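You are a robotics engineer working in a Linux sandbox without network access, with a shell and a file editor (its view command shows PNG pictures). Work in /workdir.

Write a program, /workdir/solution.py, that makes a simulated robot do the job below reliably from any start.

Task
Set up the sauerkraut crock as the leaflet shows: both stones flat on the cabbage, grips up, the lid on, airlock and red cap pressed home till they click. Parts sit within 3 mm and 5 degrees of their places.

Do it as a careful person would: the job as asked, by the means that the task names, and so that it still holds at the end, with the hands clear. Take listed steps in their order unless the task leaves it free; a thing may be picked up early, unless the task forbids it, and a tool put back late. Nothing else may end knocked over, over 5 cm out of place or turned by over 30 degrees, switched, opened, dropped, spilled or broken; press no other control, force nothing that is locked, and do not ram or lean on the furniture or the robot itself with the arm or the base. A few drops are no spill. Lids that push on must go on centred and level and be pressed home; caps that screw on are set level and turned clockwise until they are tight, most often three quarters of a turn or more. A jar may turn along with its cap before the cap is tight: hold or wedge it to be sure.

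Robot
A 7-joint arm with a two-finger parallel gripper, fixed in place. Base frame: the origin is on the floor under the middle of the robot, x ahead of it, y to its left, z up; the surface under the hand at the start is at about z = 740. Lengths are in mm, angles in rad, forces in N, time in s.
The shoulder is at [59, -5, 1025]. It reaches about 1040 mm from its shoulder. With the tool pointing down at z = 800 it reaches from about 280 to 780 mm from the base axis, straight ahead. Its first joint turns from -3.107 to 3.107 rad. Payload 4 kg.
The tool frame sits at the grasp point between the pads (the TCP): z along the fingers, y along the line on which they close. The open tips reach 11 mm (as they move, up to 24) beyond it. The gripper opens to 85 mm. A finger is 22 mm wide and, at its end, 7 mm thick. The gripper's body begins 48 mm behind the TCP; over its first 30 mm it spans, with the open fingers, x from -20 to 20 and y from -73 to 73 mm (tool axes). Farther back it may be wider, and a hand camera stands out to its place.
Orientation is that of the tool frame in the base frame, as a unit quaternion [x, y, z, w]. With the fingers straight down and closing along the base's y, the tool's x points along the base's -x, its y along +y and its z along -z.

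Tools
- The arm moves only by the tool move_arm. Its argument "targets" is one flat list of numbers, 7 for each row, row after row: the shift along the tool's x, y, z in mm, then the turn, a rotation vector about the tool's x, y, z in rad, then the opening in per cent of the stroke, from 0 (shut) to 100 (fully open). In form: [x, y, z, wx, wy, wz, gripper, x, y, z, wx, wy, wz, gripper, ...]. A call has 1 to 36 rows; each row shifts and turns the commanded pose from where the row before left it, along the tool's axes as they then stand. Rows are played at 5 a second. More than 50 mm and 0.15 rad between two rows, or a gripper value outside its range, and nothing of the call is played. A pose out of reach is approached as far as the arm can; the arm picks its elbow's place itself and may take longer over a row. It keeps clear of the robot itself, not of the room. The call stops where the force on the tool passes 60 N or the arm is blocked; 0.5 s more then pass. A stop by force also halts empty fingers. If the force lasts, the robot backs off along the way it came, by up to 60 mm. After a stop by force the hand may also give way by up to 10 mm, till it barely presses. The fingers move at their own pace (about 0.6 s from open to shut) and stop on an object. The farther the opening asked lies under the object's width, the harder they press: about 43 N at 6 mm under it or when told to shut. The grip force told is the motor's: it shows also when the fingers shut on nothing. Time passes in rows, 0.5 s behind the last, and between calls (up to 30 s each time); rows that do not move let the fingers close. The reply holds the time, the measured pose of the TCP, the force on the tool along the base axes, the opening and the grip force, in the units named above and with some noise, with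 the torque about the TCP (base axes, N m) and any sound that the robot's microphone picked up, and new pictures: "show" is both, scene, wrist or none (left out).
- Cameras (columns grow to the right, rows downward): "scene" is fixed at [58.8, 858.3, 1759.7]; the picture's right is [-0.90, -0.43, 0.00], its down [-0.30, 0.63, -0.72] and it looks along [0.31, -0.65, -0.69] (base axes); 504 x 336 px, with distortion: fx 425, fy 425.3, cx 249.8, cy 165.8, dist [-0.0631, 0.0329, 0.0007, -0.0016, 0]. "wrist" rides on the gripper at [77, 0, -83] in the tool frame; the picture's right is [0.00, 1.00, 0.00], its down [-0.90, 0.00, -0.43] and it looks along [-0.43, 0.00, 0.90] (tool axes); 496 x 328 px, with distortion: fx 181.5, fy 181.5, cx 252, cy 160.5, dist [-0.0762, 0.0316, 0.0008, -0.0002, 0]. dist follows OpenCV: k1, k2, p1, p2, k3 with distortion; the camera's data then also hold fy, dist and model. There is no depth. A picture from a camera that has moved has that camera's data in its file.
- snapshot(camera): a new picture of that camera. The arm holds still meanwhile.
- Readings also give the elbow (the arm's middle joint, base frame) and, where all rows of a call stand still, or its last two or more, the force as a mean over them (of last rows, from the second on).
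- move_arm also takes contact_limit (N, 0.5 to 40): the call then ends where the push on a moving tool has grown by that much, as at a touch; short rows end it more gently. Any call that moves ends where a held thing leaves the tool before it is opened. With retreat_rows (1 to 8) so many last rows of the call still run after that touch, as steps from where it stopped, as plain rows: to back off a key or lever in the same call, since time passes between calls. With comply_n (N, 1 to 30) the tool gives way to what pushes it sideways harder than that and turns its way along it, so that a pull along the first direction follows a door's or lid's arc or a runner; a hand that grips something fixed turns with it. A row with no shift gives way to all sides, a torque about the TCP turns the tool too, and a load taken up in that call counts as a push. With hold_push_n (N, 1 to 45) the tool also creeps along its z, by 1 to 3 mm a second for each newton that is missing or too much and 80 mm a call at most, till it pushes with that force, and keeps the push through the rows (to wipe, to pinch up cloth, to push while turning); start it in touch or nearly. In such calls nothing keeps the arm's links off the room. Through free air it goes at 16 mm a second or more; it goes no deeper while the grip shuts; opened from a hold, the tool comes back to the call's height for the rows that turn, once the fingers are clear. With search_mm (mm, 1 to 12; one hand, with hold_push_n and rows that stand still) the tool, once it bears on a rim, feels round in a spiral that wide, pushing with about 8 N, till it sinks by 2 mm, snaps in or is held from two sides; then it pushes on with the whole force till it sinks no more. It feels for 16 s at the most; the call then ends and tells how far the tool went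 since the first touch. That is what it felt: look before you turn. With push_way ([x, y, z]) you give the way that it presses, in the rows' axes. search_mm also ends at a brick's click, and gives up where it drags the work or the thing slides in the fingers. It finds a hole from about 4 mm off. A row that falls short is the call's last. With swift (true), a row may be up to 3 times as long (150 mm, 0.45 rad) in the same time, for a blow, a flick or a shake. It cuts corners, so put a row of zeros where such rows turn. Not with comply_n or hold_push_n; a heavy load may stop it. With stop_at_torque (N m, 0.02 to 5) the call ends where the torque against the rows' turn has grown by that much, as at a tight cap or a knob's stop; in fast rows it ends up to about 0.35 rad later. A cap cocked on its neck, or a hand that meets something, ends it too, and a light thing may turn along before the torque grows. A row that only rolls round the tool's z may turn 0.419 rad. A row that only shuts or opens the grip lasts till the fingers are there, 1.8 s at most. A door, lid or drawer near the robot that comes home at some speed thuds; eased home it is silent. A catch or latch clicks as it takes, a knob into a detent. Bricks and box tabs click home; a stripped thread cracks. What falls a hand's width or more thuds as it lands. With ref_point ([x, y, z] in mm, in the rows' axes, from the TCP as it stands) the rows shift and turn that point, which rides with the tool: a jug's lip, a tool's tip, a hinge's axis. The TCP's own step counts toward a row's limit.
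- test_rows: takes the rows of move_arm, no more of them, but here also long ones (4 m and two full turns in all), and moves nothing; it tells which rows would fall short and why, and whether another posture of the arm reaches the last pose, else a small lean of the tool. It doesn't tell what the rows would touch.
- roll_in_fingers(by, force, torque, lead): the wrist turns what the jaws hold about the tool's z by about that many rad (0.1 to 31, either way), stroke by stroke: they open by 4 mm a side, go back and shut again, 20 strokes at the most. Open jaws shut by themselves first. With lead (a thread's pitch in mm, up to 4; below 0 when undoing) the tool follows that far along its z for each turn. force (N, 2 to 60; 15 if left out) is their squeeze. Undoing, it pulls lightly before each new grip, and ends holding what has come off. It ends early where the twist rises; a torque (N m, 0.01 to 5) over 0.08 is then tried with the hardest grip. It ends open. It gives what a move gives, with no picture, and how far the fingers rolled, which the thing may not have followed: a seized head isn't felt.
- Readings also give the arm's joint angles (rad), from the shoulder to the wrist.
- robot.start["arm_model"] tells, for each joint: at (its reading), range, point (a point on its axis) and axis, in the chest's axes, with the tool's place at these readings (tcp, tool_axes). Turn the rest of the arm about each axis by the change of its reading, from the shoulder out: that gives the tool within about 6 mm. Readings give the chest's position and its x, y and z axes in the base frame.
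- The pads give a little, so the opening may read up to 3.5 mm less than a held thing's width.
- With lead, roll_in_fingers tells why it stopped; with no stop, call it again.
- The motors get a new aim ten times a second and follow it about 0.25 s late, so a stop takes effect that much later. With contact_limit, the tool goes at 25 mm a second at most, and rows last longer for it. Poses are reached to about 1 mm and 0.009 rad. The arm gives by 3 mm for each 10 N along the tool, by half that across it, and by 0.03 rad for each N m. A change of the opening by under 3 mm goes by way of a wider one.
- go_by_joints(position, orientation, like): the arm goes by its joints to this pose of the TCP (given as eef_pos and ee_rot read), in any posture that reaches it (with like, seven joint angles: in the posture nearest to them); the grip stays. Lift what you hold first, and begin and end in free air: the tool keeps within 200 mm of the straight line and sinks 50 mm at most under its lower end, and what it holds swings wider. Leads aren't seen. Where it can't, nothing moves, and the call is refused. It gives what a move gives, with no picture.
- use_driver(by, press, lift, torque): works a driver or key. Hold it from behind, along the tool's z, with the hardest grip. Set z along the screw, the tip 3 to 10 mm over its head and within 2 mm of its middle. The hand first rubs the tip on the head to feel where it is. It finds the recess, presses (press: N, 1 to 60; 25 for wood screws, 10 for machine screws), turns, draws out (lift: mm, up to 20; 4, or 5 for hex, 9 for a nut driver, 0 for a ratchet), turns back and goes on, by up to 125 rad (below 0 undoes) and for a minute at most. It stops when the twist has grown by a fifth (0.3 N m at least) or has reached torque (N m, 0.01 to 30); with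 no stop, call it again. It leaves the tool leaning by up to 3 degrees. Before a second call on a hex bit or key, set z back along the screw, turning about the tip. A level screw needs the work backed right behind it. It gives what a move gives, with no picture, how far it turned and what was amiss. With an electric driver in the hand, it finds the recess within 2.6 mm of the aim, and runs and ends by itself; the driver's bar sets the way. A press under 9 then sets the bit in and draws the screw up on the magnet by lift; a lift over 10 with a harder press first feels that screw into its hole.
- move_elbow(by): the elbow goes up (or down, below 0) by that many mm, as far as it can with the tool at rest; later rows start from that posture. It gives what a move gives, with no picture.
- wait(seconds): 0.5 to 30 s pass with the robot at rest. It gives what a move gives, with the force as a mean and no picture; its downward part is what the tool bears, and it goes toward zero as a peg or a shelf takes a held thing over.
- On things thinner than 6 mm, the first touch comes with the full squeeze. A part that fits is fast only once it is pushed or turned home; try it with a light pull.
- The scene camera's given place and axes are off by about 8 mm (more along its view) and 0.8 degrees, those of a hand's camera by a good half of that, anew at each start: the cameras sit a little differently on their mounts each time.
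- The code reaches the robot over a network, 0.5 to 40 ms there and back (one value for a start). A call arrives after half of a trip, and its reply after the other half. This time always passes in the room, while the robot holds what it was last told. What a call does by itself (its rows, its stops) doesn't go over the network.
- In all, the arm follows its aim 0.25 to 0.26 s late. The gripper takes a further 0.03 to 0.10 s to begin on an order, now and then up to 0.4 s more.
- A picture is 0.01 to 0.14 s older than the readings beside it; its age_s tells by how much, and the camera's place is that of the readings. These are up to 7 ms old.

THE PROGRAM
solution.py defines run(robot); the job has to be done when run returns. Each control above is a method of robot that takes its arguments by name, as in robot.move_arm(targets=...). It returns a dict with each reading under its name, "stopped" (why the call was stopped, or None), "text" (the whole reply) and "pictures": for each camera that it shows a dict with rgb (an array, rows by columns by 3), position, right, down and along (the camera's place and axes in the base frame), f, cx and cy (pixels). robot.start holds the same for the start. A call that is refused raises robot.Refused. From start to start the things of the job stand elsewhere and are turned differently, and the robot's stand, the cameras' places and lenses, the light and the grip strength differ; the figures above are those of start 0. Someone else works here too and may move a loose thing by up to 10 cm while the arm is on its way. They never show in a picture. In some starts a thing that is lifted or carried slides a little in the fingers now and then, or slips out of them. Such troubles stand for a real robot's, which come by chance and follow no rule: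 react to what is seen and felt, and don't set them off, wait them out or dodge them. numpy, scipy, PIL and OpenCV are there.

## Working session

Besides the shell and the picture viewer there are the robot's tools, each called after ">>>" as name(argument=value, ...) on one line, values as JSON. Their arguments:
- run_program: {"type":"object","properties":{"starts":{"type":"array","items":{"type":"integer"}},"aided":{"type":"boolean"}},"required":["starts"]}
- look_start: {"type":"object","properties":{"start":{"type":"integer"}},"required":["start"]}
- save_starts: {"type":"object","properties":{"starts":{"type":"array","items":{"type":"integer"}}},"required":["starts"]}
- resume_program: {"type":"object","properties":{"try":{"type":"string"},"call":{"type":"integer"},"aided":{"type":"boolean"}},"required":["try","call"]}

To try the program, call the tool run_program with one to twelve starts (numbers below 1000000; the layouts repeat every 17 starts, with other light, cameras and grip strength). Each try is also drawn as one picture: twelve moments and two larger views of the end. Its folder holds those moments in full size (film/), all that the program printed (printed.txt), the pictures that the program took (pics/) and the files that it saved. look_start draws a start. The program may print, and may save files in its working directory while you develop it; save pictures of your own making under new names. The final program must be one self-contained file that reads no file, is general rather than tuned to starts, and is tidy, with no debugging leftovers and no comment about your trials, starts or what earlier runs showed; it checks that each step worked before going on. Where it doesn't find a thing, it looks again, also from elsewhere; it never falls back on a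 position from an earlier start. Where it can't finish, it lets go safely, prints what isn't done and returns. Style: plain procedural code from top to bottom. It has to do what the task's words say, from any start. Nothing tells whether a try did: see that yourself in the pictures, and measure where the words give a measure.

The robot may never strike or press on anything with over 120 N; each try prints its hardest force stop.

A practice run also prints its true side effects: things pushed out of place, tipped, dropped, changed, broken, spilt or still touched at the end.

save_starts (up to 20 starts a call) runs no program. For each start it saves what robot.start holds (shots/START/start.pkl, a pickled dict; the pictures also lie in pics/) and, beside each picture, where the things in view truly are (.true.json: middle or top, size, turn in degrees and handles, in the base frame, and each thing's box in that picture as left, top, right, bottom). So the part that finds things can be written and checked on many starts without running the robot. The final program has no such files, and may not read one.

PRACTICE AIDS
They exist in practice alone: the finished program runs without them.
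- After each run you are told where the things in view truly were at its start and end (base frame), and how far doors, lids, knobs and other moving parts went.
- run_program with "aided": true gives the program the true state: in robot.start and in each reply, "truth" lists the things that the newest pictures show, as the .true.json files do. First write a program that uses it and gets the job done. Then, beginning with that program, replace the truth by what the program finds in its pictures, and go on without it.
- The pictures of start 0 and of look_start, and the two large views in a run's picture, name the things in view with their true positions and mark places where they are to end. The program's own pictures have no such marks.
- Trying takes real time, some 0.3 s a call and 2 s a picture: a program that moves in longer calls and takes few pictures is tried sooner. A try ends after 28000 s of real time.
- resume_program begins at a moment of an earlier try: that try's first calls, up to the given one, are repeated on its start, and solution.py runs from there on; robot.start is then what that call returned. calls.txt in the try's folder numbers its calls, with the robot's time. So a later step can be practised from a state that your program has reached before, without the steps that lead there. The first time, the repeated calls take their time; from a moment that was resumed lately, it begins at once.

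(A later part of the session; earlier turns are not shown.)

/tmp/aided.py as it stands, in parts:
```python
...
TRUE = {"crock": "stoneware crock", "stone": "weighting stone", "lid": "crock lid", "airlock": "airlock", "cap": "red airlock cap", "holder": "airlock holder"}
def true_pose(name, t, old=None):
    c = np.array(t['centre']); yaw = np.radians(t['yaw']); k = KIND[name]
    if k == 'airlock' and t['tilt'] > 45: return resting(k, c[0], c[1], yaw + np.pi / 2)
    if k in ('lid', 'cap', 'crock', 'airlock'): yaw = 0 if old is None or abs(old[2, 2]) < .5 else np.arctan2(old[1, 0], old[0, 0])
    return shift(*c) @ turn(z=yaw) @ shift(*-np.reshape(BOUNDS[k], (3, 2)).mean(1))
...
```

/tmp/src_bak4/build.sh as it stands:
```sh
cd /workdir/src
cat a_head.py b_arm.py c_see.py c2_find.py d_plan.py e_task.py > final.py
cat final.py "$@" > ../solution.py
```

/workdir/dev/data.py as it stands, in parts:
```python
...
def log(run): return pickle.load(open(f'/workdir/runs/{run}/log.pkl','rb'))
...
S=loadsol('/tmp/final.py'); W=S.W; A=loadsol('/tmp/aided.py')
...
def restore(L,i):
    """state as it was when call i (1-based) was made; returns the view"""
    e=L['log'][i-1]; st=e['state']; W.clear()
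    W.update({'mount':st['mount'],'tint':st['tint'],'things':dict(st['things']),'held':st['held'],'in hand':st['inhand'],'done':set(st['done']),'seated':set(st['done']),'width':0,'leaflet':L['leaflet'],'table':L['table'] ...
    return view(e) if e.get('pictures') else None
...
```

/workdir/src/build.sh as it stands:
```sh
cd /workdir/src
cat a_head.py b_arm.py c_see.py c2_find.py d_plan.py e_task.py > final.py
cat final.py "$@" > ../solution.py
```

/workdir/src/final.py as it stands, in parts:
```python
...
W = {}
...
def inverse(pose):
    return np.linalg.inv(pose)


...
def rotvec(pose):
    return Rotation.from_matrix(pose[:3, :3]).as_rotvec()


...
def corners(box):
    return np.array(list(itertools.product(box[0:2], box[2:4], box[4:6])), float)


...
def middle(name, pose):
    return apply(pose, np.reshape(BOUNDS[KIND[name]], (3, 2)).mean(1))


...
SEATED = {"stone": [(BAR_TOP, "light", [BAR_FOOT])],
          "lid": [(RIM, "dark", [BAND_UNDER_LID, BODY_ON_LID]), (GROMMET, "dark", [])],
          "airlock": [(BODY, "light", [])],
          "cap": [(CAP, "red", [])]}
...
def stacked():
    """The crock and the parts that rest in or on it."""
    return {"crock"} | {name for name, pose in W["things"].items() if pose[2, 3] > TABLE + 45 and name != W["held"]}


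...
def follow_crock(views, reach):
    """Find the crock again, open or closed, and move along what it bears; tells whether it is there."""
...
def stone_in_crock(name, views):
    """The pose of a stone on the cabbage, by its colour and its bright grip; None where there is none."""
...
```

View /workdir/viz/a.png

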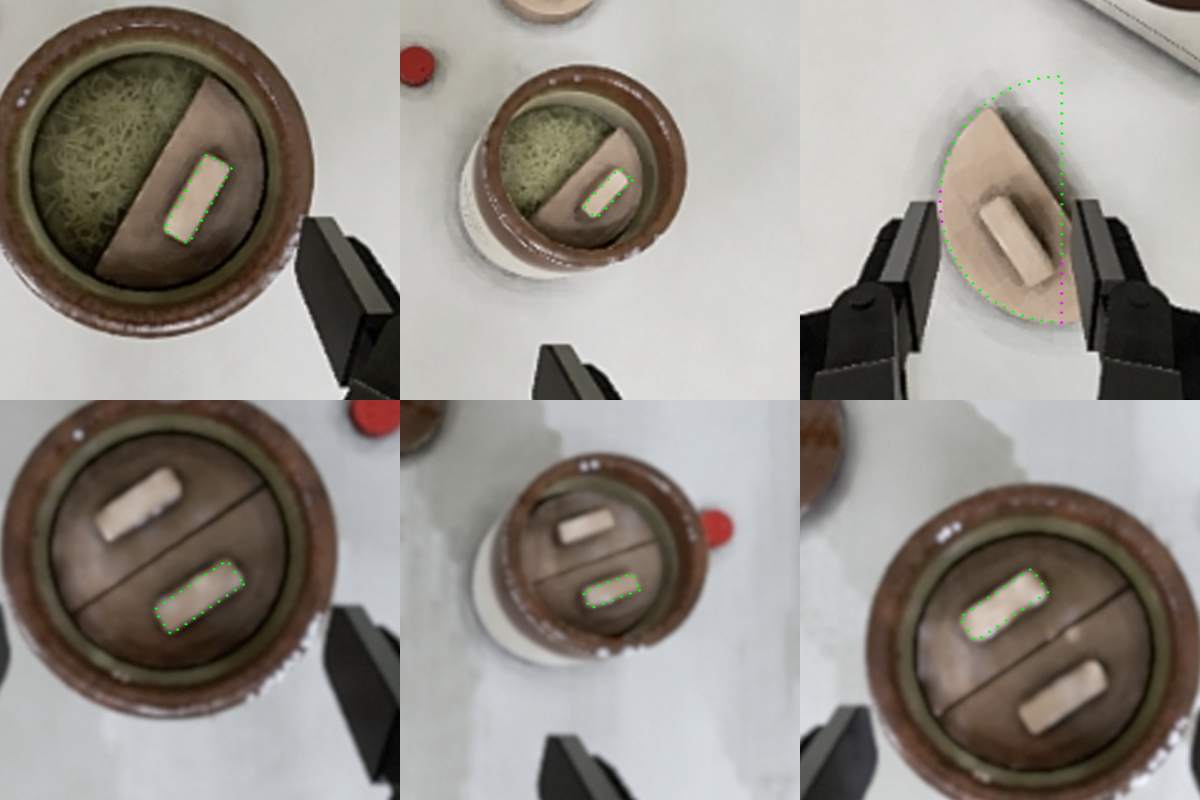

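```bash
cd /workdir/dev; cat > es.py <<'EOF'
# stone-in-crock measurement, relative to the crock, on logged pictures
import os; os.environ['NOBUILD']='1'
from data import *
RUNS=sorted(r.split('/')[-2] for r in glob.glob('/workdir/runs/0[2-9][0-9]_*/log.pkl') if r.split('/')[-2][:3] in sys.argv)
V={'old':[(S.BAR_TOP,'light',[S.BAR_FOOT])],'none':[(S.BAR_TOP,'light',[])],'narrow':[(S.BAR_TOP,'light',[S.corners((-16,16,23.5,28.3,17,24))])],
   'narrow2':[(S.BAR_TOP,'light',[S.corners((-17.5,17.5,22,29.8,17,22))])],'whole':[(np.vstack([S.BAR_TOP,S.BAR_TOP-(0,0,6)]),'light',[])]}
def one(run):
    L=log(run); R=[]; k=0
    for i,e in enumerate(L['log'],1):
        if not(e.get('pictures') and e['stack'][1:3]==['overlook','search'] and not e['state']['held']): continue
        T=e['truth']; c=[t for t in T if t['name']==A.TRUE['crock']]; s=[t for t in T if t['name']==A.TRUE['stone'] and t['centre'][2]>800]
        if not(c and s) or e['state']['things']['lid'][2,3]>800: continue
        k+=1
        if k>6: break
        for n in S.MATE:
            v=restore(L,i)
            if n not in S.stacked(): continue
            S.follow_crock([v],160); cb=W['things']['crock'][:3,3]
            tp=A.true_pose(n,min(s,key=lambda t:np.linalg.norm(t['centre']-S.middle(n,W['things'][n]))))
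            for name,o in V.items():
                S.SEATED['stone']=o; p=S.stone_in_crock(n,[v])
                R.append((name,e['eef_pos'][2]>1000,*( [np.nan]*4 if p is None else [*(tp[:3,:3].T@(p[:3,3]-cb-tp[:3,3]+c[0]['centre']))[:2],np.degrees(S.rotvec(S.inverse(tp)@p)[2]),W['dbg'][1]])))
    return R
if __name__=='__main__':
    from multiprocessing import Pool
    cv2.setNumThreads(1); np.set_printoptions(precision=2)
    R=sum(Pool(2).map(one,RUNS,1),[])
    for far in (0,1):
        for name in V:
            D=np.array([r[2:] for r in R if r[0]==name and r[1]==far])
            if len(D): print(far,name,len(D),'fail',np.isnan(D[:,0]).sum(),'mean',np.nanmean(D,0),'sd',np.nanstd(D,0),'max',np.nanmax(np.hypot(D[:,0],D[:,1])).round(1),np.nanmin(D[:,3]).round(2))
EOF
python3 es.py 022 023 025; python3 st3.py 025 | tail -2
```

```text
0 old 248 fail 10 mean [ 0.04 -0.02 -0.14  0.99] sd [0.61 0.54 3.33 0.05] max 3.8 0.36
0 none 248 fail 5 mean [ 0.08 -0.13  0.08  0.98] sd [0.57 0.51 0.53 0.05] max 2.8 0.7
0 narrow 248 fail 5 mean [ 0.08 -0.11  0.08  0.98] sd [0.56 0.51 0.52 0.05] max 2.8 0.74
0 narrow2 248 fail 5 mean [ 0.08 -0.01  0.07  0.99] sd [0.54 0.52 0.61 0.03] max 2.8 0.83
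0 whole 248 fail 5 mean [0.1  0.08 0.11 0.98] sd [0.57 0.5  0.6  0.05] max 2.6 0.65
1 old 6 fail 3 mean [1.02 0.51 0.64 1.  ] sd [0.33 0.31 1.67 0.  ] max 1.7 1.0
1 none 6 fail 0 mean [0.44 0.25 0.08 1.  ] sd [0.25 0.33 0.91 0.  ] max 1.0 1.0
1 narrow 6 fail 0 mean [0.41 0.46 0.19 1.  ] sd [0.51 0.34 1.37 0.  ] max 1.5 1.0
1 narrow2 6 fail 0 mean [0.32 0.45 0.05 1.  ] sd [0.57 0.34 1.25 0.  ] max 1.6 1.0
1 whole 6 fail 0 mean [-0.32  0.32 -0.97  0.84] sd [1.47 0.74 2.27 0.15] max 2.4 0.63
[-0.02 -0.29  0.03 -0.04 -0.26 -0.06 -0.25 -0.39 -0.13 -0.41  0.11 -0.02]
[0.36 0.39 0.49 0.57 0.64 0.39 0.83 0.58 0.64 0.59 0.49 0.54]
```

```bash
cd /workdir; ls; cat src/build.sh; cat src/a_head.py src/b_arm.py
```

```text
dev
pics
runs
shots
solution.py
src
start0
viz
cd /workdir/src
cat a_head.py b_arm.py c_see.py c2_find.py d_plan.py e_task.py > final.py
cat final.py "$@" > ../solution.py
"""Set up the sauerkraut crock: two stones, the lid, the airlock and its red cap.

Lengths are in mm and angles in rad. A pose is a 4x4 matrix. Each thing's frame has its origin
at the foot of its axis (for a stone, the axis of the whole disc) and z up along it.
"""
import itertools
import re

import cv2
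import numpy as np
from scipy.ndimage import map_coordinates
from scipy.optimize import least_squares
from scipy.spatial import ConvexHull
from scipy.spatial.transform import Rotation

TABLE = 740.0
SHOULDER = np.array([60.0, 0.0, 1025.0])
UPPER_ARM, FOREARM, HAND = 420.8, 314.3, 309.7
JOINT_LOW = np.array([-3.05, -2.2, -3.05, 0.035, -3.05, -2.04, -3.05])
JOINT_HIGH = np.array([3.05, 2.2, 3.05, 2.53, 3.05, 2.04, 3.05])
STROKE = 85.0
HOVER = 70.0
LEAFLET = (420, 193, 265)

KIND = {"crock": "crock", "lid": "lid", "cap": "cap", "holder": "holder",
        "first stone": "stone", "second stone": "stone", "airlock": "airlock"}
# What each part sits on, and how far above that thing's origin.
SEAT = {"first stone": ("crock", 78.0), "second stone": ("crock", 78.0), "lid": ("crock", 121.0),
        "airlock": ("lid", 14.0), "cap": ("airlock", 74.5)}
MATE = {"first stone": "second stone", "second stone": "first stone"}

# All that the program knows about the robot and the room; run() fills it.
W = {}


# ---------------------------------------------------------------- poses

def shift(x=0.0, y=0.0, z=0.0):
    pose = np.eye(4)
    pose[:3, 3] = x, y, z
    return pose


def turn(x=0.0, y=0.0, z=0.0):
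    pose = np.eye(4)
    pose[:3, :3] = cv2.Rodrigues(np.array([x, y, z], float))[0]
    return pose


def inverse(pose):
    return np.linalg.inv(pose)


def apply(pose, points):
    return np.asarray(points, float) @ pose[:3, :3].T + pose[:3, 3]


def rotvec(pose):
    return Rotation.from_matrix(pose[:3, :3]).as_rotvec()


def apart(a, b):
    """Distance and angle between two poses."""
    return np.linalg.norm(a[:3, 3] - b[:3, 3]), np.linalg.norm(rotvec(inverse(a) @ b))


def blend(a, b, share):
    pose = a @ turn(*share * rotvec(inverse(a) @ b))
    pose[:3, 3] = a[:3, 3] + share * (b[:3, 3] - a[:3, 3])
    return pose


def wrap(angle):
    return (angle + np.pi) % (2 * np.pi) - np.pi


def raised(pose, height):
    return shift(z=height) @ pose


def tool_pose(point, heading, lean):
    """Fingers down, the camera's side toward `heading`, the tips swung that way by `lean`."""
    return shift(*point) @ turn(z=heading) @ turn(x=np.pi) @ turn(y=lean)


def heading_of(tool):
    return np.arctan2(tool[0, 1], -tool[1, 1])


def polar(point):
    """Bearing and distance of a point, seen from the shoulder."""
    x, y = point[0] - SHOULDER[0], point[1] - SHOULDER[1]
    return np.arctan2(y, x), np.hypot(x, y)


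def from_polar(bearing, radius, z):
    return np.array([SHOULDER[0] + radius * np.cos(bearing), SHOULDER[1] + radius * np.sin(bearing), z])


def headings(count):
    return np.arange(count) * 2 * np.pi / count


# ---------------------------------------------------------------- shapes

def ring(radius, z, count=72):
    angle = headings(count)
    return np.column_stack([radius * np.cos(angle), radius * np.sin(angle), np.full(count, z)])


def rings(*profile):
    return np.vstack([ring(radius, z) for radius, z in profile])


def corners(box):
    return np.array(list(itertools.product(box[0:2], box[2:4], box[4:6])), float)


def half_disc(radius, flat, z):
    angle = np.linspace(np.arcsin(flat / radius), np.pi - np.arcsin(flat / radius), 37)
    return np.column_stack([radius * np.cos(angle), radius * np.sin(angle), np.full(37, z)])


def turned_skin(*profile):
    """Points about 5 mm apart on a surface of revolution."""
    points = []
    for a, b in itertools.pairwise(np.array(profile, float)):
        for radius, z in np.linspace(a, b, int(np.linalg.norm(b - a) / 5) + 2):
            points.append(ring(radius, z, int(1.25 * radius) + 1))
    return np.vstack(points)


def box_skin(box):
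    """Points about 5 mm apart that fill a box."""
    axes = [np.linspace(a, b, int((b - a) / 5) + 2) for a, b in zip(box[0::2], box[1::2])]
    return np.array(list(itertools.product(*axes)))


BAR = (-20.5, 20.5, 19.0, 33.0, 17.5, 36.0)
BOUNDS = {"stone": (-58.5, 58.5, 1.5, 58.5, 0, 36), "lid": (-73.5, 73.5, -73.5, 73.5, 0, 36),
          "airlock": (-15.5, 15.5, -15.5, 15.5, 0, 84), "cap": (-19, 19, -19, 19, 0, 13),
          "holder": (-35, 35, -35, 35, 0, 32), "crock": (-76, 76, -76, 76, 0, 128)}
DISC = turned_skin((58.5, 0), (58.5, 17.5), (0, 17.5))
SKIN = {"crock": turned_skin((76, 0), (76, 128), (63, 128), (63, 78)),
        "stone": np.vstack([DISC[DISC[:, 1] > 1], box_skin(BAR)]),
        "lid": turned_skin((73.5, 5), (73.5, 11), (19.5, 20), (19.5, 36), (0, 36)),
        "airlock": turned_skin((4, 0), (4, 22), (15.5, 22), (15.5, 84), (0, 84)),
        "cap": turned_skin((18.75, 0), (18.75, 13), (0, 13)),
        "holder": box_skin(BOUNDS["holder"])}
# The airlock's frame when it lies with its middle over the origin and its stem along x.
LYING = shift(42, 0, 15.5) @ turn(y=-np.pi / 2)


def middle(name, pose):
    return apply(pose, np.reshape(BOUNDS[KIND[name]], (3, 2)).mean(1))


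def resting(kind, x, y, heading, z=TABLE):
    """The pose of a part that lies flat with its middle over x, y."""
    pose = shift(x, y, z) @ turn(z=heading)
    return pose @ LYING if kind == "airlock" else pose @ shift(y=-30 if kind == "stone" else 0)


def tip_reach(opening):
    """How far the fingertips stand beyond the TCP."""
    return 24 - 13 * (np.clip(opening, 0, STROKE) / STROKE) ** 2.3


def finger_boxes(opening):
    """The finger on the +y side as boxes (x, y and z ranges) in the tool frame."""
    y, tip = opening / 2, tip_reach(opening)
    return [(-11, 11, y, y + 7, tip - 38, tip), (-8, 8, y + 7, y + 11.5, tip - 38, tip - 9),
            (-11, 11, y, y + 20, tip - 47, tip - 37), (-11, 11, y, y + 32, tip - 64, tip - 46),
            (-11, 11, y, max(y + 32, 66.5), -100, tip - 63), (-20, 20, 0.6 * y, y + 12, -85, tip - 42)]


def hand_boxes(opening):
    """The +y half of fingers, palm, connector, wrist and camera."""
    return finger_boxes(opening) + [
        (-38, 38, 0, 22, -150, -62), (-27, 27, 0, 38, -150, -62), (-51, 0, 0, 15, -145, -70),
        (-50, 50, 0, 30, -365, -140), (-36, 36, 0, 50, -365, -140),
        (20, 106, 0, 28, -130, -72), (20, 98, 0, 50, -200, -122)]


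# ---------------------------------------------------------------- reach and room

def joints_for(tool):
    """Joint angles with the elbow up for a tool pose, or None where it is out of reach."""
    wrist = tool[:3, 3] - HAND * tool[:3, 2]
    bearing, radius = polar(wrist)
    rise = wrist[2] - SHOULDER[2]
    bend = (radius ** 2 + rise ** 2 - UPPER_ARM ** 2 - FOREARM ** 2) / (2 * UPPER_ARM * FOREARM)
    if abs(bend) > 1 or radius < 230:
        return None
    elbow = np.arccos(bend)
    pitch = np.arctan2(radius, rise) - np.arctan2(FOREARM * np.sin(elbow), UPPER_ARM + FOREARM * bend)
    m = (turn(z=bearing) @ turn(y=pitch + elbow)).T @ tool
    return np.array([bearing, pitch, 0, elbow, -np.arctan2(m[1, 2], m[0, 2]),
                     np.arccos(np.clip(m[2, 2], -1, 1)), wrap(np.pi - np.arctan2(m[2, 1], -m[2, 0]))])


def joint_margin(tool):
    """How far the arm is from a joint's end, a straight elbow or a straight wrist."""
    joints = joints_for(tool)
    if joints is None:
        return -1.0
    return min((joints - JOINT_LOW).min(), (JOINT_HIGH - joints).min(), joints[3] - 0.1, joints[5] - 0.1)


def obstacles(*without):
    """Points on everything that stands on the table, but for the things named."""
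    skins = [apply(pose, SKIN[KIND[name]]) for name, pose in W["things"].items() if name not in without]
    return np.vstack(skins + [W["leaflet"]])


def box_gap(boxes, local):
    """Least distance from boxes to points in their frame, 40 at most."""
    low, high = np.array(boxes)[:, 0::2], np.array(boxes)[:, 1::2]
    near = local[((local > low.min(0) - 40) & (local < high.max(0) + 40)).all(1), None]
    outside = np.maximum(np.maximum(low - near, near - high), 0)
    return np.sqrt((outside ** 2).sum(2).min(initial=1600))


def hand_gap(tool, opening, points):
    local = apply(inverse(tool), points)
    local[:, 1] = np.abs(local[:, 1])
    return box_gap(hand_boxes(opening), local)


def part_gap(name, pose, points):
    """Least distance to points from a part, which lies both within its box and within its cylinder."""
    local, bounds = apply(inverse(pose), points), BOUNDS[KIND[name]]
    radial = np.column_stack([np.hypot(*local.T[:2]), np.full(len(local), bounds[3]), local[:, 2]])
    return max(box_gap([bounds], local), box_gap([bounds], radial))


def strain(tool, opening, points, hover=HOVER):
    """A price for coming straight down to a tool pose: 0 is easy, inf can't be done."""
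    way = [raised(tool, height) for height in (hover, hover / 2, 12, 0)]
    margin = min(joint_margin(way[0]), joint_margin(tool))
    if margin < 0.15:
        return np.inf
    gap = min(hand_gap(pose, opening, points) for pose in way)
    if gap < 0.5:
        return np.inf
    return 6 * max(0.45 - margin, 0) + 0.03 * max(10 - gap, 0) ** 2


def within_reach(tool):
    """The pose itself, or the nearest one toward the shoulder that the elbow can stretch to."""
    wrist = tool[:3, 3] - HAND * tool[:3, 2]
    bearing, radius = polar(wrist)
    excess = max(radius - np.sqrt(max(728 ** 2 - (wrist[2] - SHOULDER[2]) ** 2, 0)), 0)
    return shift(-excess * np.cos(bearing), -excess * np.sin(bearing)) @ tool


def sweep(start, end):
    """Poses from start to end round the shoulder; the camera never swings through the arm's side."""
    ends = []
    for pose in (start, end):
        bearing, radius = polar(pose[:3, 3])
        ends.append([bearing, radius, pose[2, 3], wrap(heading_of(pose) - bearing)])
    leans = [turn(z=-heading_of(pose)) @ shift(*-pose[:3, 3]) @ pose for pose in (start, end)]
    change = np.abs(np.subtract(*ends))
    length = np.linalg.norm(change[:3] * [max(ends[0][1], ends[1][1]), 1, 1])
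    angle = change[0] + change[3] + apart(*leans)[1]
    count = int(max(length / 30, angle / 0.11)) + 1
    poses = []
    for share in np.arange(1, count + 1) / count:
        bearing, radius, z, heading = np.add(np.multiply(ends[0], 1 - share), np.multiply(ends[1], share))
        pose = shift(*from_polar(bearing, radius, z)) @ turn(z=bearing + heading) @ blend(*leans, share)
        poses.append(within_reach(pose))
    return poses


def least_gap(poses, opening, points):
    """The least room, up to 18 mm, that hand and held part have along a way; -1 if the arm can't follow."""
    joints = [joints_for(pose) for pose in poses]
    if min(map(joint_margin, poses)) < 0.06 or any(np.abs(a - b).max() > 1 for a, b in itertools.pairwise(joints)):
        return -1.0
    gaps = [hand_gap(pose, opening, points) for pose in poses]
    if W["held"]:
        gaps += [part_gap(W["held"], pose @ W["in hand"], points) for pose in poses]
    return min(gaps + [18])


def climb(pose, z, opening, points):
    """The roomiest way from a pose up to the height z: straight up, or slanting to some side."""
    best, room = None, min(least_gap([pose], opening, points), 18) - 0.5
    for aside, way in [(0, 0)] + list(itertools.product((30, 70, 140), polar(pose[:3, 3])[0] + np.pi + headings(8))):
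        top = shift(aside * np.cos(way), aside * np.sin(way), z - pose[2, 3]) @ pose
        poses = [pose] + [within_reach(blend(pose, top, share)) for share in np.linspace(0, 1, 13)[1:]]
        gap = least_gap(poses, opening, points) - aside / 100
        if best is None or gap > best[0]:
            best = (gap, poses)
        if gap > room - aside / 100:
            break
    return best[1] if best[0] > 0 else None


def route(goal, opening):
    """Tool poses that lead to the goal clear of everything, or None."""
    start, points = W["aim"], obstacles(W["held"])
    if apart(start, goal)[0] < 110:
        poses = sweep(start, goal) + [goal]
        if least_gap(poses, opening, points) > max(least_gap([start, goal], opening, points) - 2, 0):
            return poses
    tallest = max([apply(pose, SKIN[KIND[name]])[:, 2].max() for name, pose in W["things"].items()
                   if name != W["held"]], default=TABLE)
    lowest = max(start[2, 3], goal[2, 3], tallest + 70)
    for extra, (furthest, upright) in itertools.product((0, 60, 130), ((900, False), (600, False), (560, True))):
        up, down = (climb(pose, lowest + extra, opening, points) for pose in (start, goal))
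        if up and down:
            turns = []
            for top in (up[-1], down[-1]):
                bearing, radius = polar(top[:3, 3])
                point = from_polar(bearing, min(radius, furthest), top[2, 3])
                turns.append(tool_pose(point, heading_of(top), 0) if upright else shift(*point - top[:3, 3]) @ top)
            across = [pose for a, b in itertools.pairwise([up[-1], *turns, down[-1]]) for pose in sweep(a, b)]
            if least_gap(across, opening, points) > 15:
                return up + across + down[::-1]
    return None


# ---------------------------------------------------------------- moving

def note(reply):
    """Keep the readings of a reply, and take in a click or the loss of the held part."""
    W["tool"] = shift(*reply["eef_pos"])
    W["tool"][:3, :3] = Rotation.from_quat(reply["ee_rot"]).as_matrix()
    W["opening"] = reply["opening"]
    name = W["held"]
    if name and W["opening"] < W["width"] - 4:
        W["things"][name] = resting(KIND[name], *middle(name, W["tool"] @ W["in hand"])[:2], 0)
        W["held"] = None
    elif name and re.search("heard.*(snap|click)", reply["text"]):
        W["seated"].add(name)
    return reply


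def play(poses, step=40.0, **options):
    """Take the tool through these poses in straight lines; tells whether it went unstopped."""
    rows = []
    for a, b in itertools.pairwise([W["aim"]] + poses):
        distance, angle = apart(a, b)
        count = int(np.ceil(max(distance / step, angle / 0.13) - 1e-6))
        for here, there in itertools.pairwise(blend(a, b, k / count) for k in range(count + 1) if count):
            row = inverse(here) @ there
            rows.append([*row[:3, 3], *rotvec(row), 100 * W["asked"] / STROKE])
    for first in range(0, len(rows), 36):
        reply = note(W["robot"].move_arm(targets=np.ravel(rows[first:first + 36]).tolist(), **options))
        if reply["stopped"]:
            W["aim"] = W["tool"]
            return False
    W["aim"] = poses[-1]
    if "contact_limit" not in options:
        if apart(poses[-1], W["tool"])[0] > 1.5:
            note(W["robot"].wait(seconds=0.7))
        distance, angle = apart(poses[-1], W["tool"])
        W["aim"] = blend(poses[-1], W["tool"], 0.3 if distance < 3 and angle < 0.03 else 1)
    return True


def fingers(opening):
    W["asked"] = float(np.clip(opening, 0, STROKE))
    note(W["robot"].move_arm(targets=[0.0] * 6 + [100 * W["asked"] / STROKE]))


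def go_by_joints(goal):
    like = joints_for(goal)
    if like is None:
        return False
    try:
        note(W["robot"].go_by_joints(position=goal[:3, 3].tolist(), like=like.tolist(),
                                     orientation=Rotation.from_matrix(goal[:3, :3]).as_quat().tolist()))
    except W["robot"].Refused:
        return False
    W["aim"] = W["tool"]
    return True


def travel(goal):
    """Bring the tool to a pose in free air; tells whether it got there."""
    held = W["held"]
    for _ in range(2):
        poses = route(goal, W["opening"])
        if poses is None:
            return False
        play(poses)
        distance, angle = apart(goal, W["tool"])
        if W["held"] != held:
            return False
        if distance < 4 and angle < 0.04:
            return True
        rise(max(1080 - W["aim"][2, 3], 10))
        go_by_joints(W["aim"])
    return False


def beside(goal):
    """Whether the measured tool stands beside a pose, and not right over it."""
    return np.linalg.norm((goal - W["tool"])[:2, 3]) > 0.8


def trim(goal):
    """Move by what the measured tool lacks to a pose close by."""
    W["aim"] = W["tool"]
    play([raised(W["tool"], goal[2, 3] - W["tool"][2, 3]), goal])


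def feel(goal, force, step=4.0):
    """Go straight toward a pose and stop at a touch; tells whether there was one."""
    start = W["aim"]
    if play([goal], step, contact_limit=force):
        return False
    way = (goal - start)[:3, 3]
    W["aim"] = blend(start, goal, (W["tool"] - start)[:3, 3] @ way / max(way @ way, 1))
    return True


def rise(height):
    """Go straight up, and toward the shoulder only where the arm is too short for that."""
    return play([within_reach(raised(W["aim"], part * height)) for part in (0.1, 0.3, 0.6, 1)], 25)
```

```bash
cd /workdir; cat src/e_task.py
```

```text
# ---------------------------------------------------------------- looking round

def overlook(bearing, radius, lean=0.5, z=1060):
    """A list with a picture down on the table from this place; empty where the hand can't go there."""
    lean = min(lean, (radius - 245) / HAND)
    if not travel(within_reach(tool_pose(from_polar(bearing, radius, z), bearing, lean))):
        return []
    if not W["held"] and W["asked"] < STROKE:
        fingers(STROKE)
    return [look()]


def look_round(bearing, z=1060):
    stations = ((0, 450, 0.5), (0.55, 450, 0.5), (0.35, 620, 0.75), (0, 620, 0.75), (-0.35, 620, 0.75), (-0.55, 450, 0.5))
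    return [view for side, radius, lean in stations for view in overlook(bearing + side, radius, lean, z)]


def survey():
    """Look over the table where the scene camera points, and find everything."""
    scene = W["robot"].start["pictures"]["scene"]
    aim = scene["position"] + scene["along"] * (TABLE - scene["position"][2]) / scene["along"][2]
    W["bearing"] = polar(aim)[0]
    fingers(STROKE)
    rise(max(1090 - W["aim"][2, 3], 1))
    go_by_joints(tool_pose(from_polar(W["bearing"], 480, 1090), W["bearing"], 0.3))
    views = []
    for side in (0, 0.45, -0.45):
        views += look_round(W["bearing"] + side)
        calibrate(views)
        W["table"] = find_table(views)
        find_things(views, [name for name in KIND if name not in W["things"]])
        if len(W["things"]) == len(KIND):
            break
    for _ in range(2):
        refine_mount([(without_others(name, views), OUTLINES[KIND[name]], pose)
                      for name, pose in W["things"].items() if name not in ("airlock", "holder")])
        for name, pose in W["things"].items():
            better = settle(name, [pose], OUTLINES[KIND[name]], without_others(name, views))
            W["things"][name] = pose if better is None else better


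def search(name):
    """Look for a thing from above where it should be, then from its sides, then everywhere."""
    crock, (x, y, _) = W["things"]["crock"], middle(name, W["things"][name])
    bearing, radius = polar(crock[:3, 3] if name in stacked() else (x, y))
    top = max(apply(W["things"][other], SKIN[KIND[other]])[:, 2].max() for other in stacked())
    views = []
    for side, back, z in ((0, 28, top + 80), (0.25, 140, 1060), (-0.25, 140, 1060)):
        new = overlook(bearing + side, np.clip(radius - back, 330, 720), z=z)
        if new and relocate(name, new, 160):
            return True
        views += new
    if name in SEAT and name not in W["seated"]:
        if views and np.hypot(x - crock[0, 3], y - crock[1, 3]) < 130:
            W["things"][name] = seat_pose(name, 0)
            if relocate(name, views):
                return True
        W["things"][name] = resting(KIND[name], x, y, 0)
    for side in (0, 0.45, -0.45):
        views = look_round(W["bearing"] + side)
        if views and relocate(name, views, 700):
            return True
    return False


# ---------------------------------------------------------------- picking up and laying down

def approach(name):
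    """Put the open fingers round a part, following it if it gets moved. Returns the grip or None."""
    for _ in range(7):
        grip = choose_grip(name)
        if grip is None:
            return None
        W["things"][name] = grip["like"]
        fingers(grip["opening"])
        if not travel(raised(grip["like"] @ grip["pose"], HOVER)):
            return None
        if not relocate(name, [look()]):
            if not search(name):
                return None
            continue
        distance, angle = apart(W["things"][name] @ grip["pose"], grip["like"] @ grip["pose"])
        if distance > 12 or angle > 0.15:
            continue
        tool = W["things"][name] @ grip["pose"]
        play([raised(tool, HOVER - 15)])
        if lower(tool, 5, 4, 0) < 3 and (name in stacked() or relocate(name, [look()], 10)):
            distance, angle = apart(W["things"][name] @ grip["pose"], W["tool"])
            if distance < 3.5 and angle < 0.1:
                return grip
        rise(HOVER)
        if not relocate(name, [look()]) and not search(name):
            return None
    return None


def grasp(name, width):
    """Shut the fingers; tells whether they hold something of this width."""
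    fingers(0)
    W["width"] = width
    W["held"] = name if abs(W["opening"] - width) < 4 else None
    return bool(W["held"])


def pick(name):
    """Take a part and lift it. Returns the grip, or None where the hand is still empty."""
    grip = approach(name)
    if grip is None:
        return None
    slack = inverse(W["tool"]) @ W["things"][name] @ grip["pose"]
    W["in hand"] = shift(slack[0, 3], 0, slack[2, 3]) @ turn(y=rotvec(slack)[1]) @ inverse(grip["pose"])
    W["seated"].discard(name)
    if not grasp(name, grip["width"]):
        fingers(grip["opening"])
    rise(HOVER)
    return grip if W["held"] else None


def let_go(room):
    """Open the fingers so much wider than the held part, and lift them clear."""
    name, W["held"] = W["held"], None
    if name:
        W["things"][name] = W["tool"] @ W["in hand"]
        fingers(W["width"] + room)
    rise(HOVER)


def lower(goal, force, step, beyond=14):
    """Feel down to a pose and beyond; a stop on the way is tried twice. Returns the height over the pose."""
    for _ in range(2):
        feel(raised(goal, -beyond), force, step)
        if W["tool"][2, 3] - goal[2, 3] < 3:
            break
    return W["tool"][2, 3] - goal[2, 3]


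def hover(goal):
    """Carry the held part to a tool pose and take a picture. Returns it, or None where that fails."""
    view = look() if W["held"] and travel(goal) else None
    if view is None or not W["held"]:
        return None
    check_hand(view)
    return view


def set_down(pose):
    """Bring the held part down on the table at this pose; tells whether it stands there."""
    if not hover(raised(pose @ inverse(W["in hand"]), 45)):
        return False
    tool = pose @ inverse(W["in hand"])
    play([raised(tool, 25)])
    if lower(tool, 3, 2) < 12:
        return bool(W["held"])
    rise(HOVER)
    return False


def put_aside():
    """Lay the held part on a free spot, or else on what is under it."""
    name, points = W["held"], obstacles(W["held"])
    poses = [resting(KIND[name], *spot, angle) for spot in free_spots(name)[:24:6] for angle in headings(12)]
    poses.sort(key=lambda pose: strain(pose @ inverse(W["in hand"]), W["width"] + 20, points))
    if not any(set_down(pose) for pose in poses[:4]) and W["held"]:
        lower(raised(W["aim"], TABLE + 20 - W["aim"][2, 3]), 3, 4)
    let_go(20)


def turn_cap_over():
    """Set the held cap down and bring its open side down, taking it anew for each quarter turn."""
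    place = turning_place()
    if place is None or not set_down(resting("cap", *place[0], place[1])):
        return
    tips = shift(z=tip_reach(37.5))
    for grip, before, after in quarter_turns(*place):
        W["held"], W["things"]["cap"] = None, resting("cap", *place[0], 0)
        fingers(49)
        swing = [raised(blend(W["aim"] @ tips, before @ grip @ tips, share), 5) @ inverse(tips)
                 for share in np.linspace(0, 1, 24)]
        play(swing)
        lower(before @ grip, 5, 2, 0)
        if not grasp("cap", 37.5):
            fingers(49)
            break
        W["in hand"] = inverse(after @ turn(y=np.pi / 2) @ grip) @ W["things"]["cap"]
        lifted = raised(before, TABLE + 32 - before[2, 3])
        play([lifted @ turn(y=angle) @ grip for angle in np.linspace(0, np.pi / 2, 16)], 8)
        if not W["held"]:
            break
        lower(after @ turn(y=np.pi / 2) @ grip, 2.5, 1.5, 4)
    let_go(12)


# ---------------------------------------------------------------- putting in place

def seat_tool(name, heading):
    return seat_pose(name, heading) @ inverse(W["in hand"])


def line_up(name):
    """Hover with the held part, measuring it and its seat. Returns the tool pose that seats it."""
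    below = SEAT[name][0]
    back, height = {"stone": (35, 80), "lid": (65, 60), "airlock": (0, 45), "cap": (35, 35)}[KIND[name]]
    for _ in range(5):
        angles, crock = seat_headings(name), W["things"]["crock"]
        heading = angles[np.argmin(seat_prices(name, inverse(W["in hand"]), W["width"], angles))]
        goal = seat_tool(name, heading)
        way = heading_of(goal)
        view = hover(within_reach(shift(-back * np.cos(way), -back * np.sin(way), height) @ goal))
        if not view or not (relocate(below, [view]) or search(below)):
            return None
        if MATE.get(name) in stacked() and apart(crock, W["things"]["crock"])[0] > 5:
            if not search(MATE[name]):
                return None
            continue
        distance, angle = apart(goal, seat_tool(name, heading))
        if distance < 8 and angle < 0.08:
            return seat_tool(name, heading)
    return None


def press(force):
    """Push the held part down, then take the load off again."""
    feel(raised(W["aim"], -force - 5), force, 1)
    play([raised(W["aim"], W["tool"][2, 3] - W["aim"][2, 3])])


def bed_in(name, goal):
    """Finish seating a part that touches near its place: a stone is set true, the others are pressed home."""
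    if name in MATE:
        for _ in range(5):
            if W["held"] and beside(goal):
                trim(raised(goal, W["tool"][2, 3] + 3 - goal[2, 3]))
                lower(goal, 4, 2)
    else:
        for force in (10,) if name == "lid" else (12, 20, 30):
            if W["held"] and name not in W["seated"]:
                press(force)
    # The airlock and the cap count as seated only by their click.
    if W["held"] and name not in ("airlock", "cap"):
        W["seated"].add(name)


def insert(name):
    """Lower the held part till it is felt to sit in its place, feeling round where it stops high."""
    entry, force, step, slack = {"stone": (62, 4, 3, 9), "lid": (26, 5, 2, 4),
                                 "airlock": (32, 3, 1.2, 12), "cap": (20, 2.5, 0.8, 6)}[KIND[name]]
    for ahead, aside in ((0, 0), (0, 0), (2, 0), (-2, 0), (0, 2), (0, -2), (4, 0), (-4, 0)):
        goal = line_up(name)
        if goal is None:
            return
        goal = shift(*apply(turn(z=heading_of(goal)), (ahead, aside, 0))) @ goal
        berth = goal @ W["in hand"] @ shift(y=2 * (MATE.get(name) in stacked())) @ inverse(W["in hand"])
        if not W["held"] or not travel(raised(berth, entry)):
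            return
        for _ in range(2):
            if beside(berth):
                trim(raised(berth, entry))
        height = lower(berth, force, step)
        print(name[:3], "stop %.1f" % height, end="; ")
        if -12.5 < height < slack:
            bed_in(name, goal)
        if name in W["seated"] or not W["held"]:
            return
        rise(entry)


def in_place(name):
    """Whether a part was felt to seat and was last seen where it belongs."""
    if name not in W["seated"] or name not in stacked():
        return False
    distance, angle = apart(W["things"][name], seat_pose(name, seat_headings(name)[0]))
    return name not in MATE or distance < 2.5 and (angle < 0.07 or MATE[name] not in stacked())


def move(name):
    """Take a part and bring it one step on: into its place, or else to where it can be taken better."""
    grip = pick(name)
    if grip is None:
        return
    if name == "cap" and W["cap upside down"]:
        turn_cap_over()
    elif "detour" in grip:
        if set_down(grip["detour"]):
            let_go(20)
    else:
        insert(name)
        if name in W["seated"] or not W["held"]:
            let_go(11 if name in MATE else 26)
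        if name in W["seated"]:
            (x, y, _), (cos, sin, _) = W["things"][name][:3, 3], W["things"][name][:3, 0]
            W["things"][name] = shift(x, y, seat_pose(name, 0)[2, 3]) @ turn(z=np.arctan2(sin, cos))
    if W["held"]:
        put_aside()


def set_in_place(name):
    """Get one part into its place, starting over wherever a step fails."""
    for attempt in range(14):
        if (attempt or name in W["seated"]) and not search(name) or in_place(name):
            break
        move(name)
    return in_place(name)


def run(robot):
    W.update({"robot": robot, "things": {}, "leaflet": np.zeros((0, 3)), "held": None, "seated": set(),
              "asked": STROKE, "tint": np.ones(3), "mount": MOUNT})
    note(robot.start)
    W["aim"] = W["tool"]
    survey()
    if {"crock", *MATE} <= set(W["things"]):
        places = [middle(name, pose)[:2] for name, pose in W["things"].items()]
        W["work area"] = ConvexHull(places, qhull_options="QJ").equations
        choose_split()
        # One stone can nudge the other, so both are looked at again before the lid hides them.
        for name in (*MATE, *SEAT):
            if name not in W["things"] or not set_in_place(name):
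                break
    overlook(W["bearing"], 480)
    undone = [name for name in SEAT if not in_place(name)]
    print("Not in place: " + ", ".join(undone) if undone else "The crock is set up.")
```

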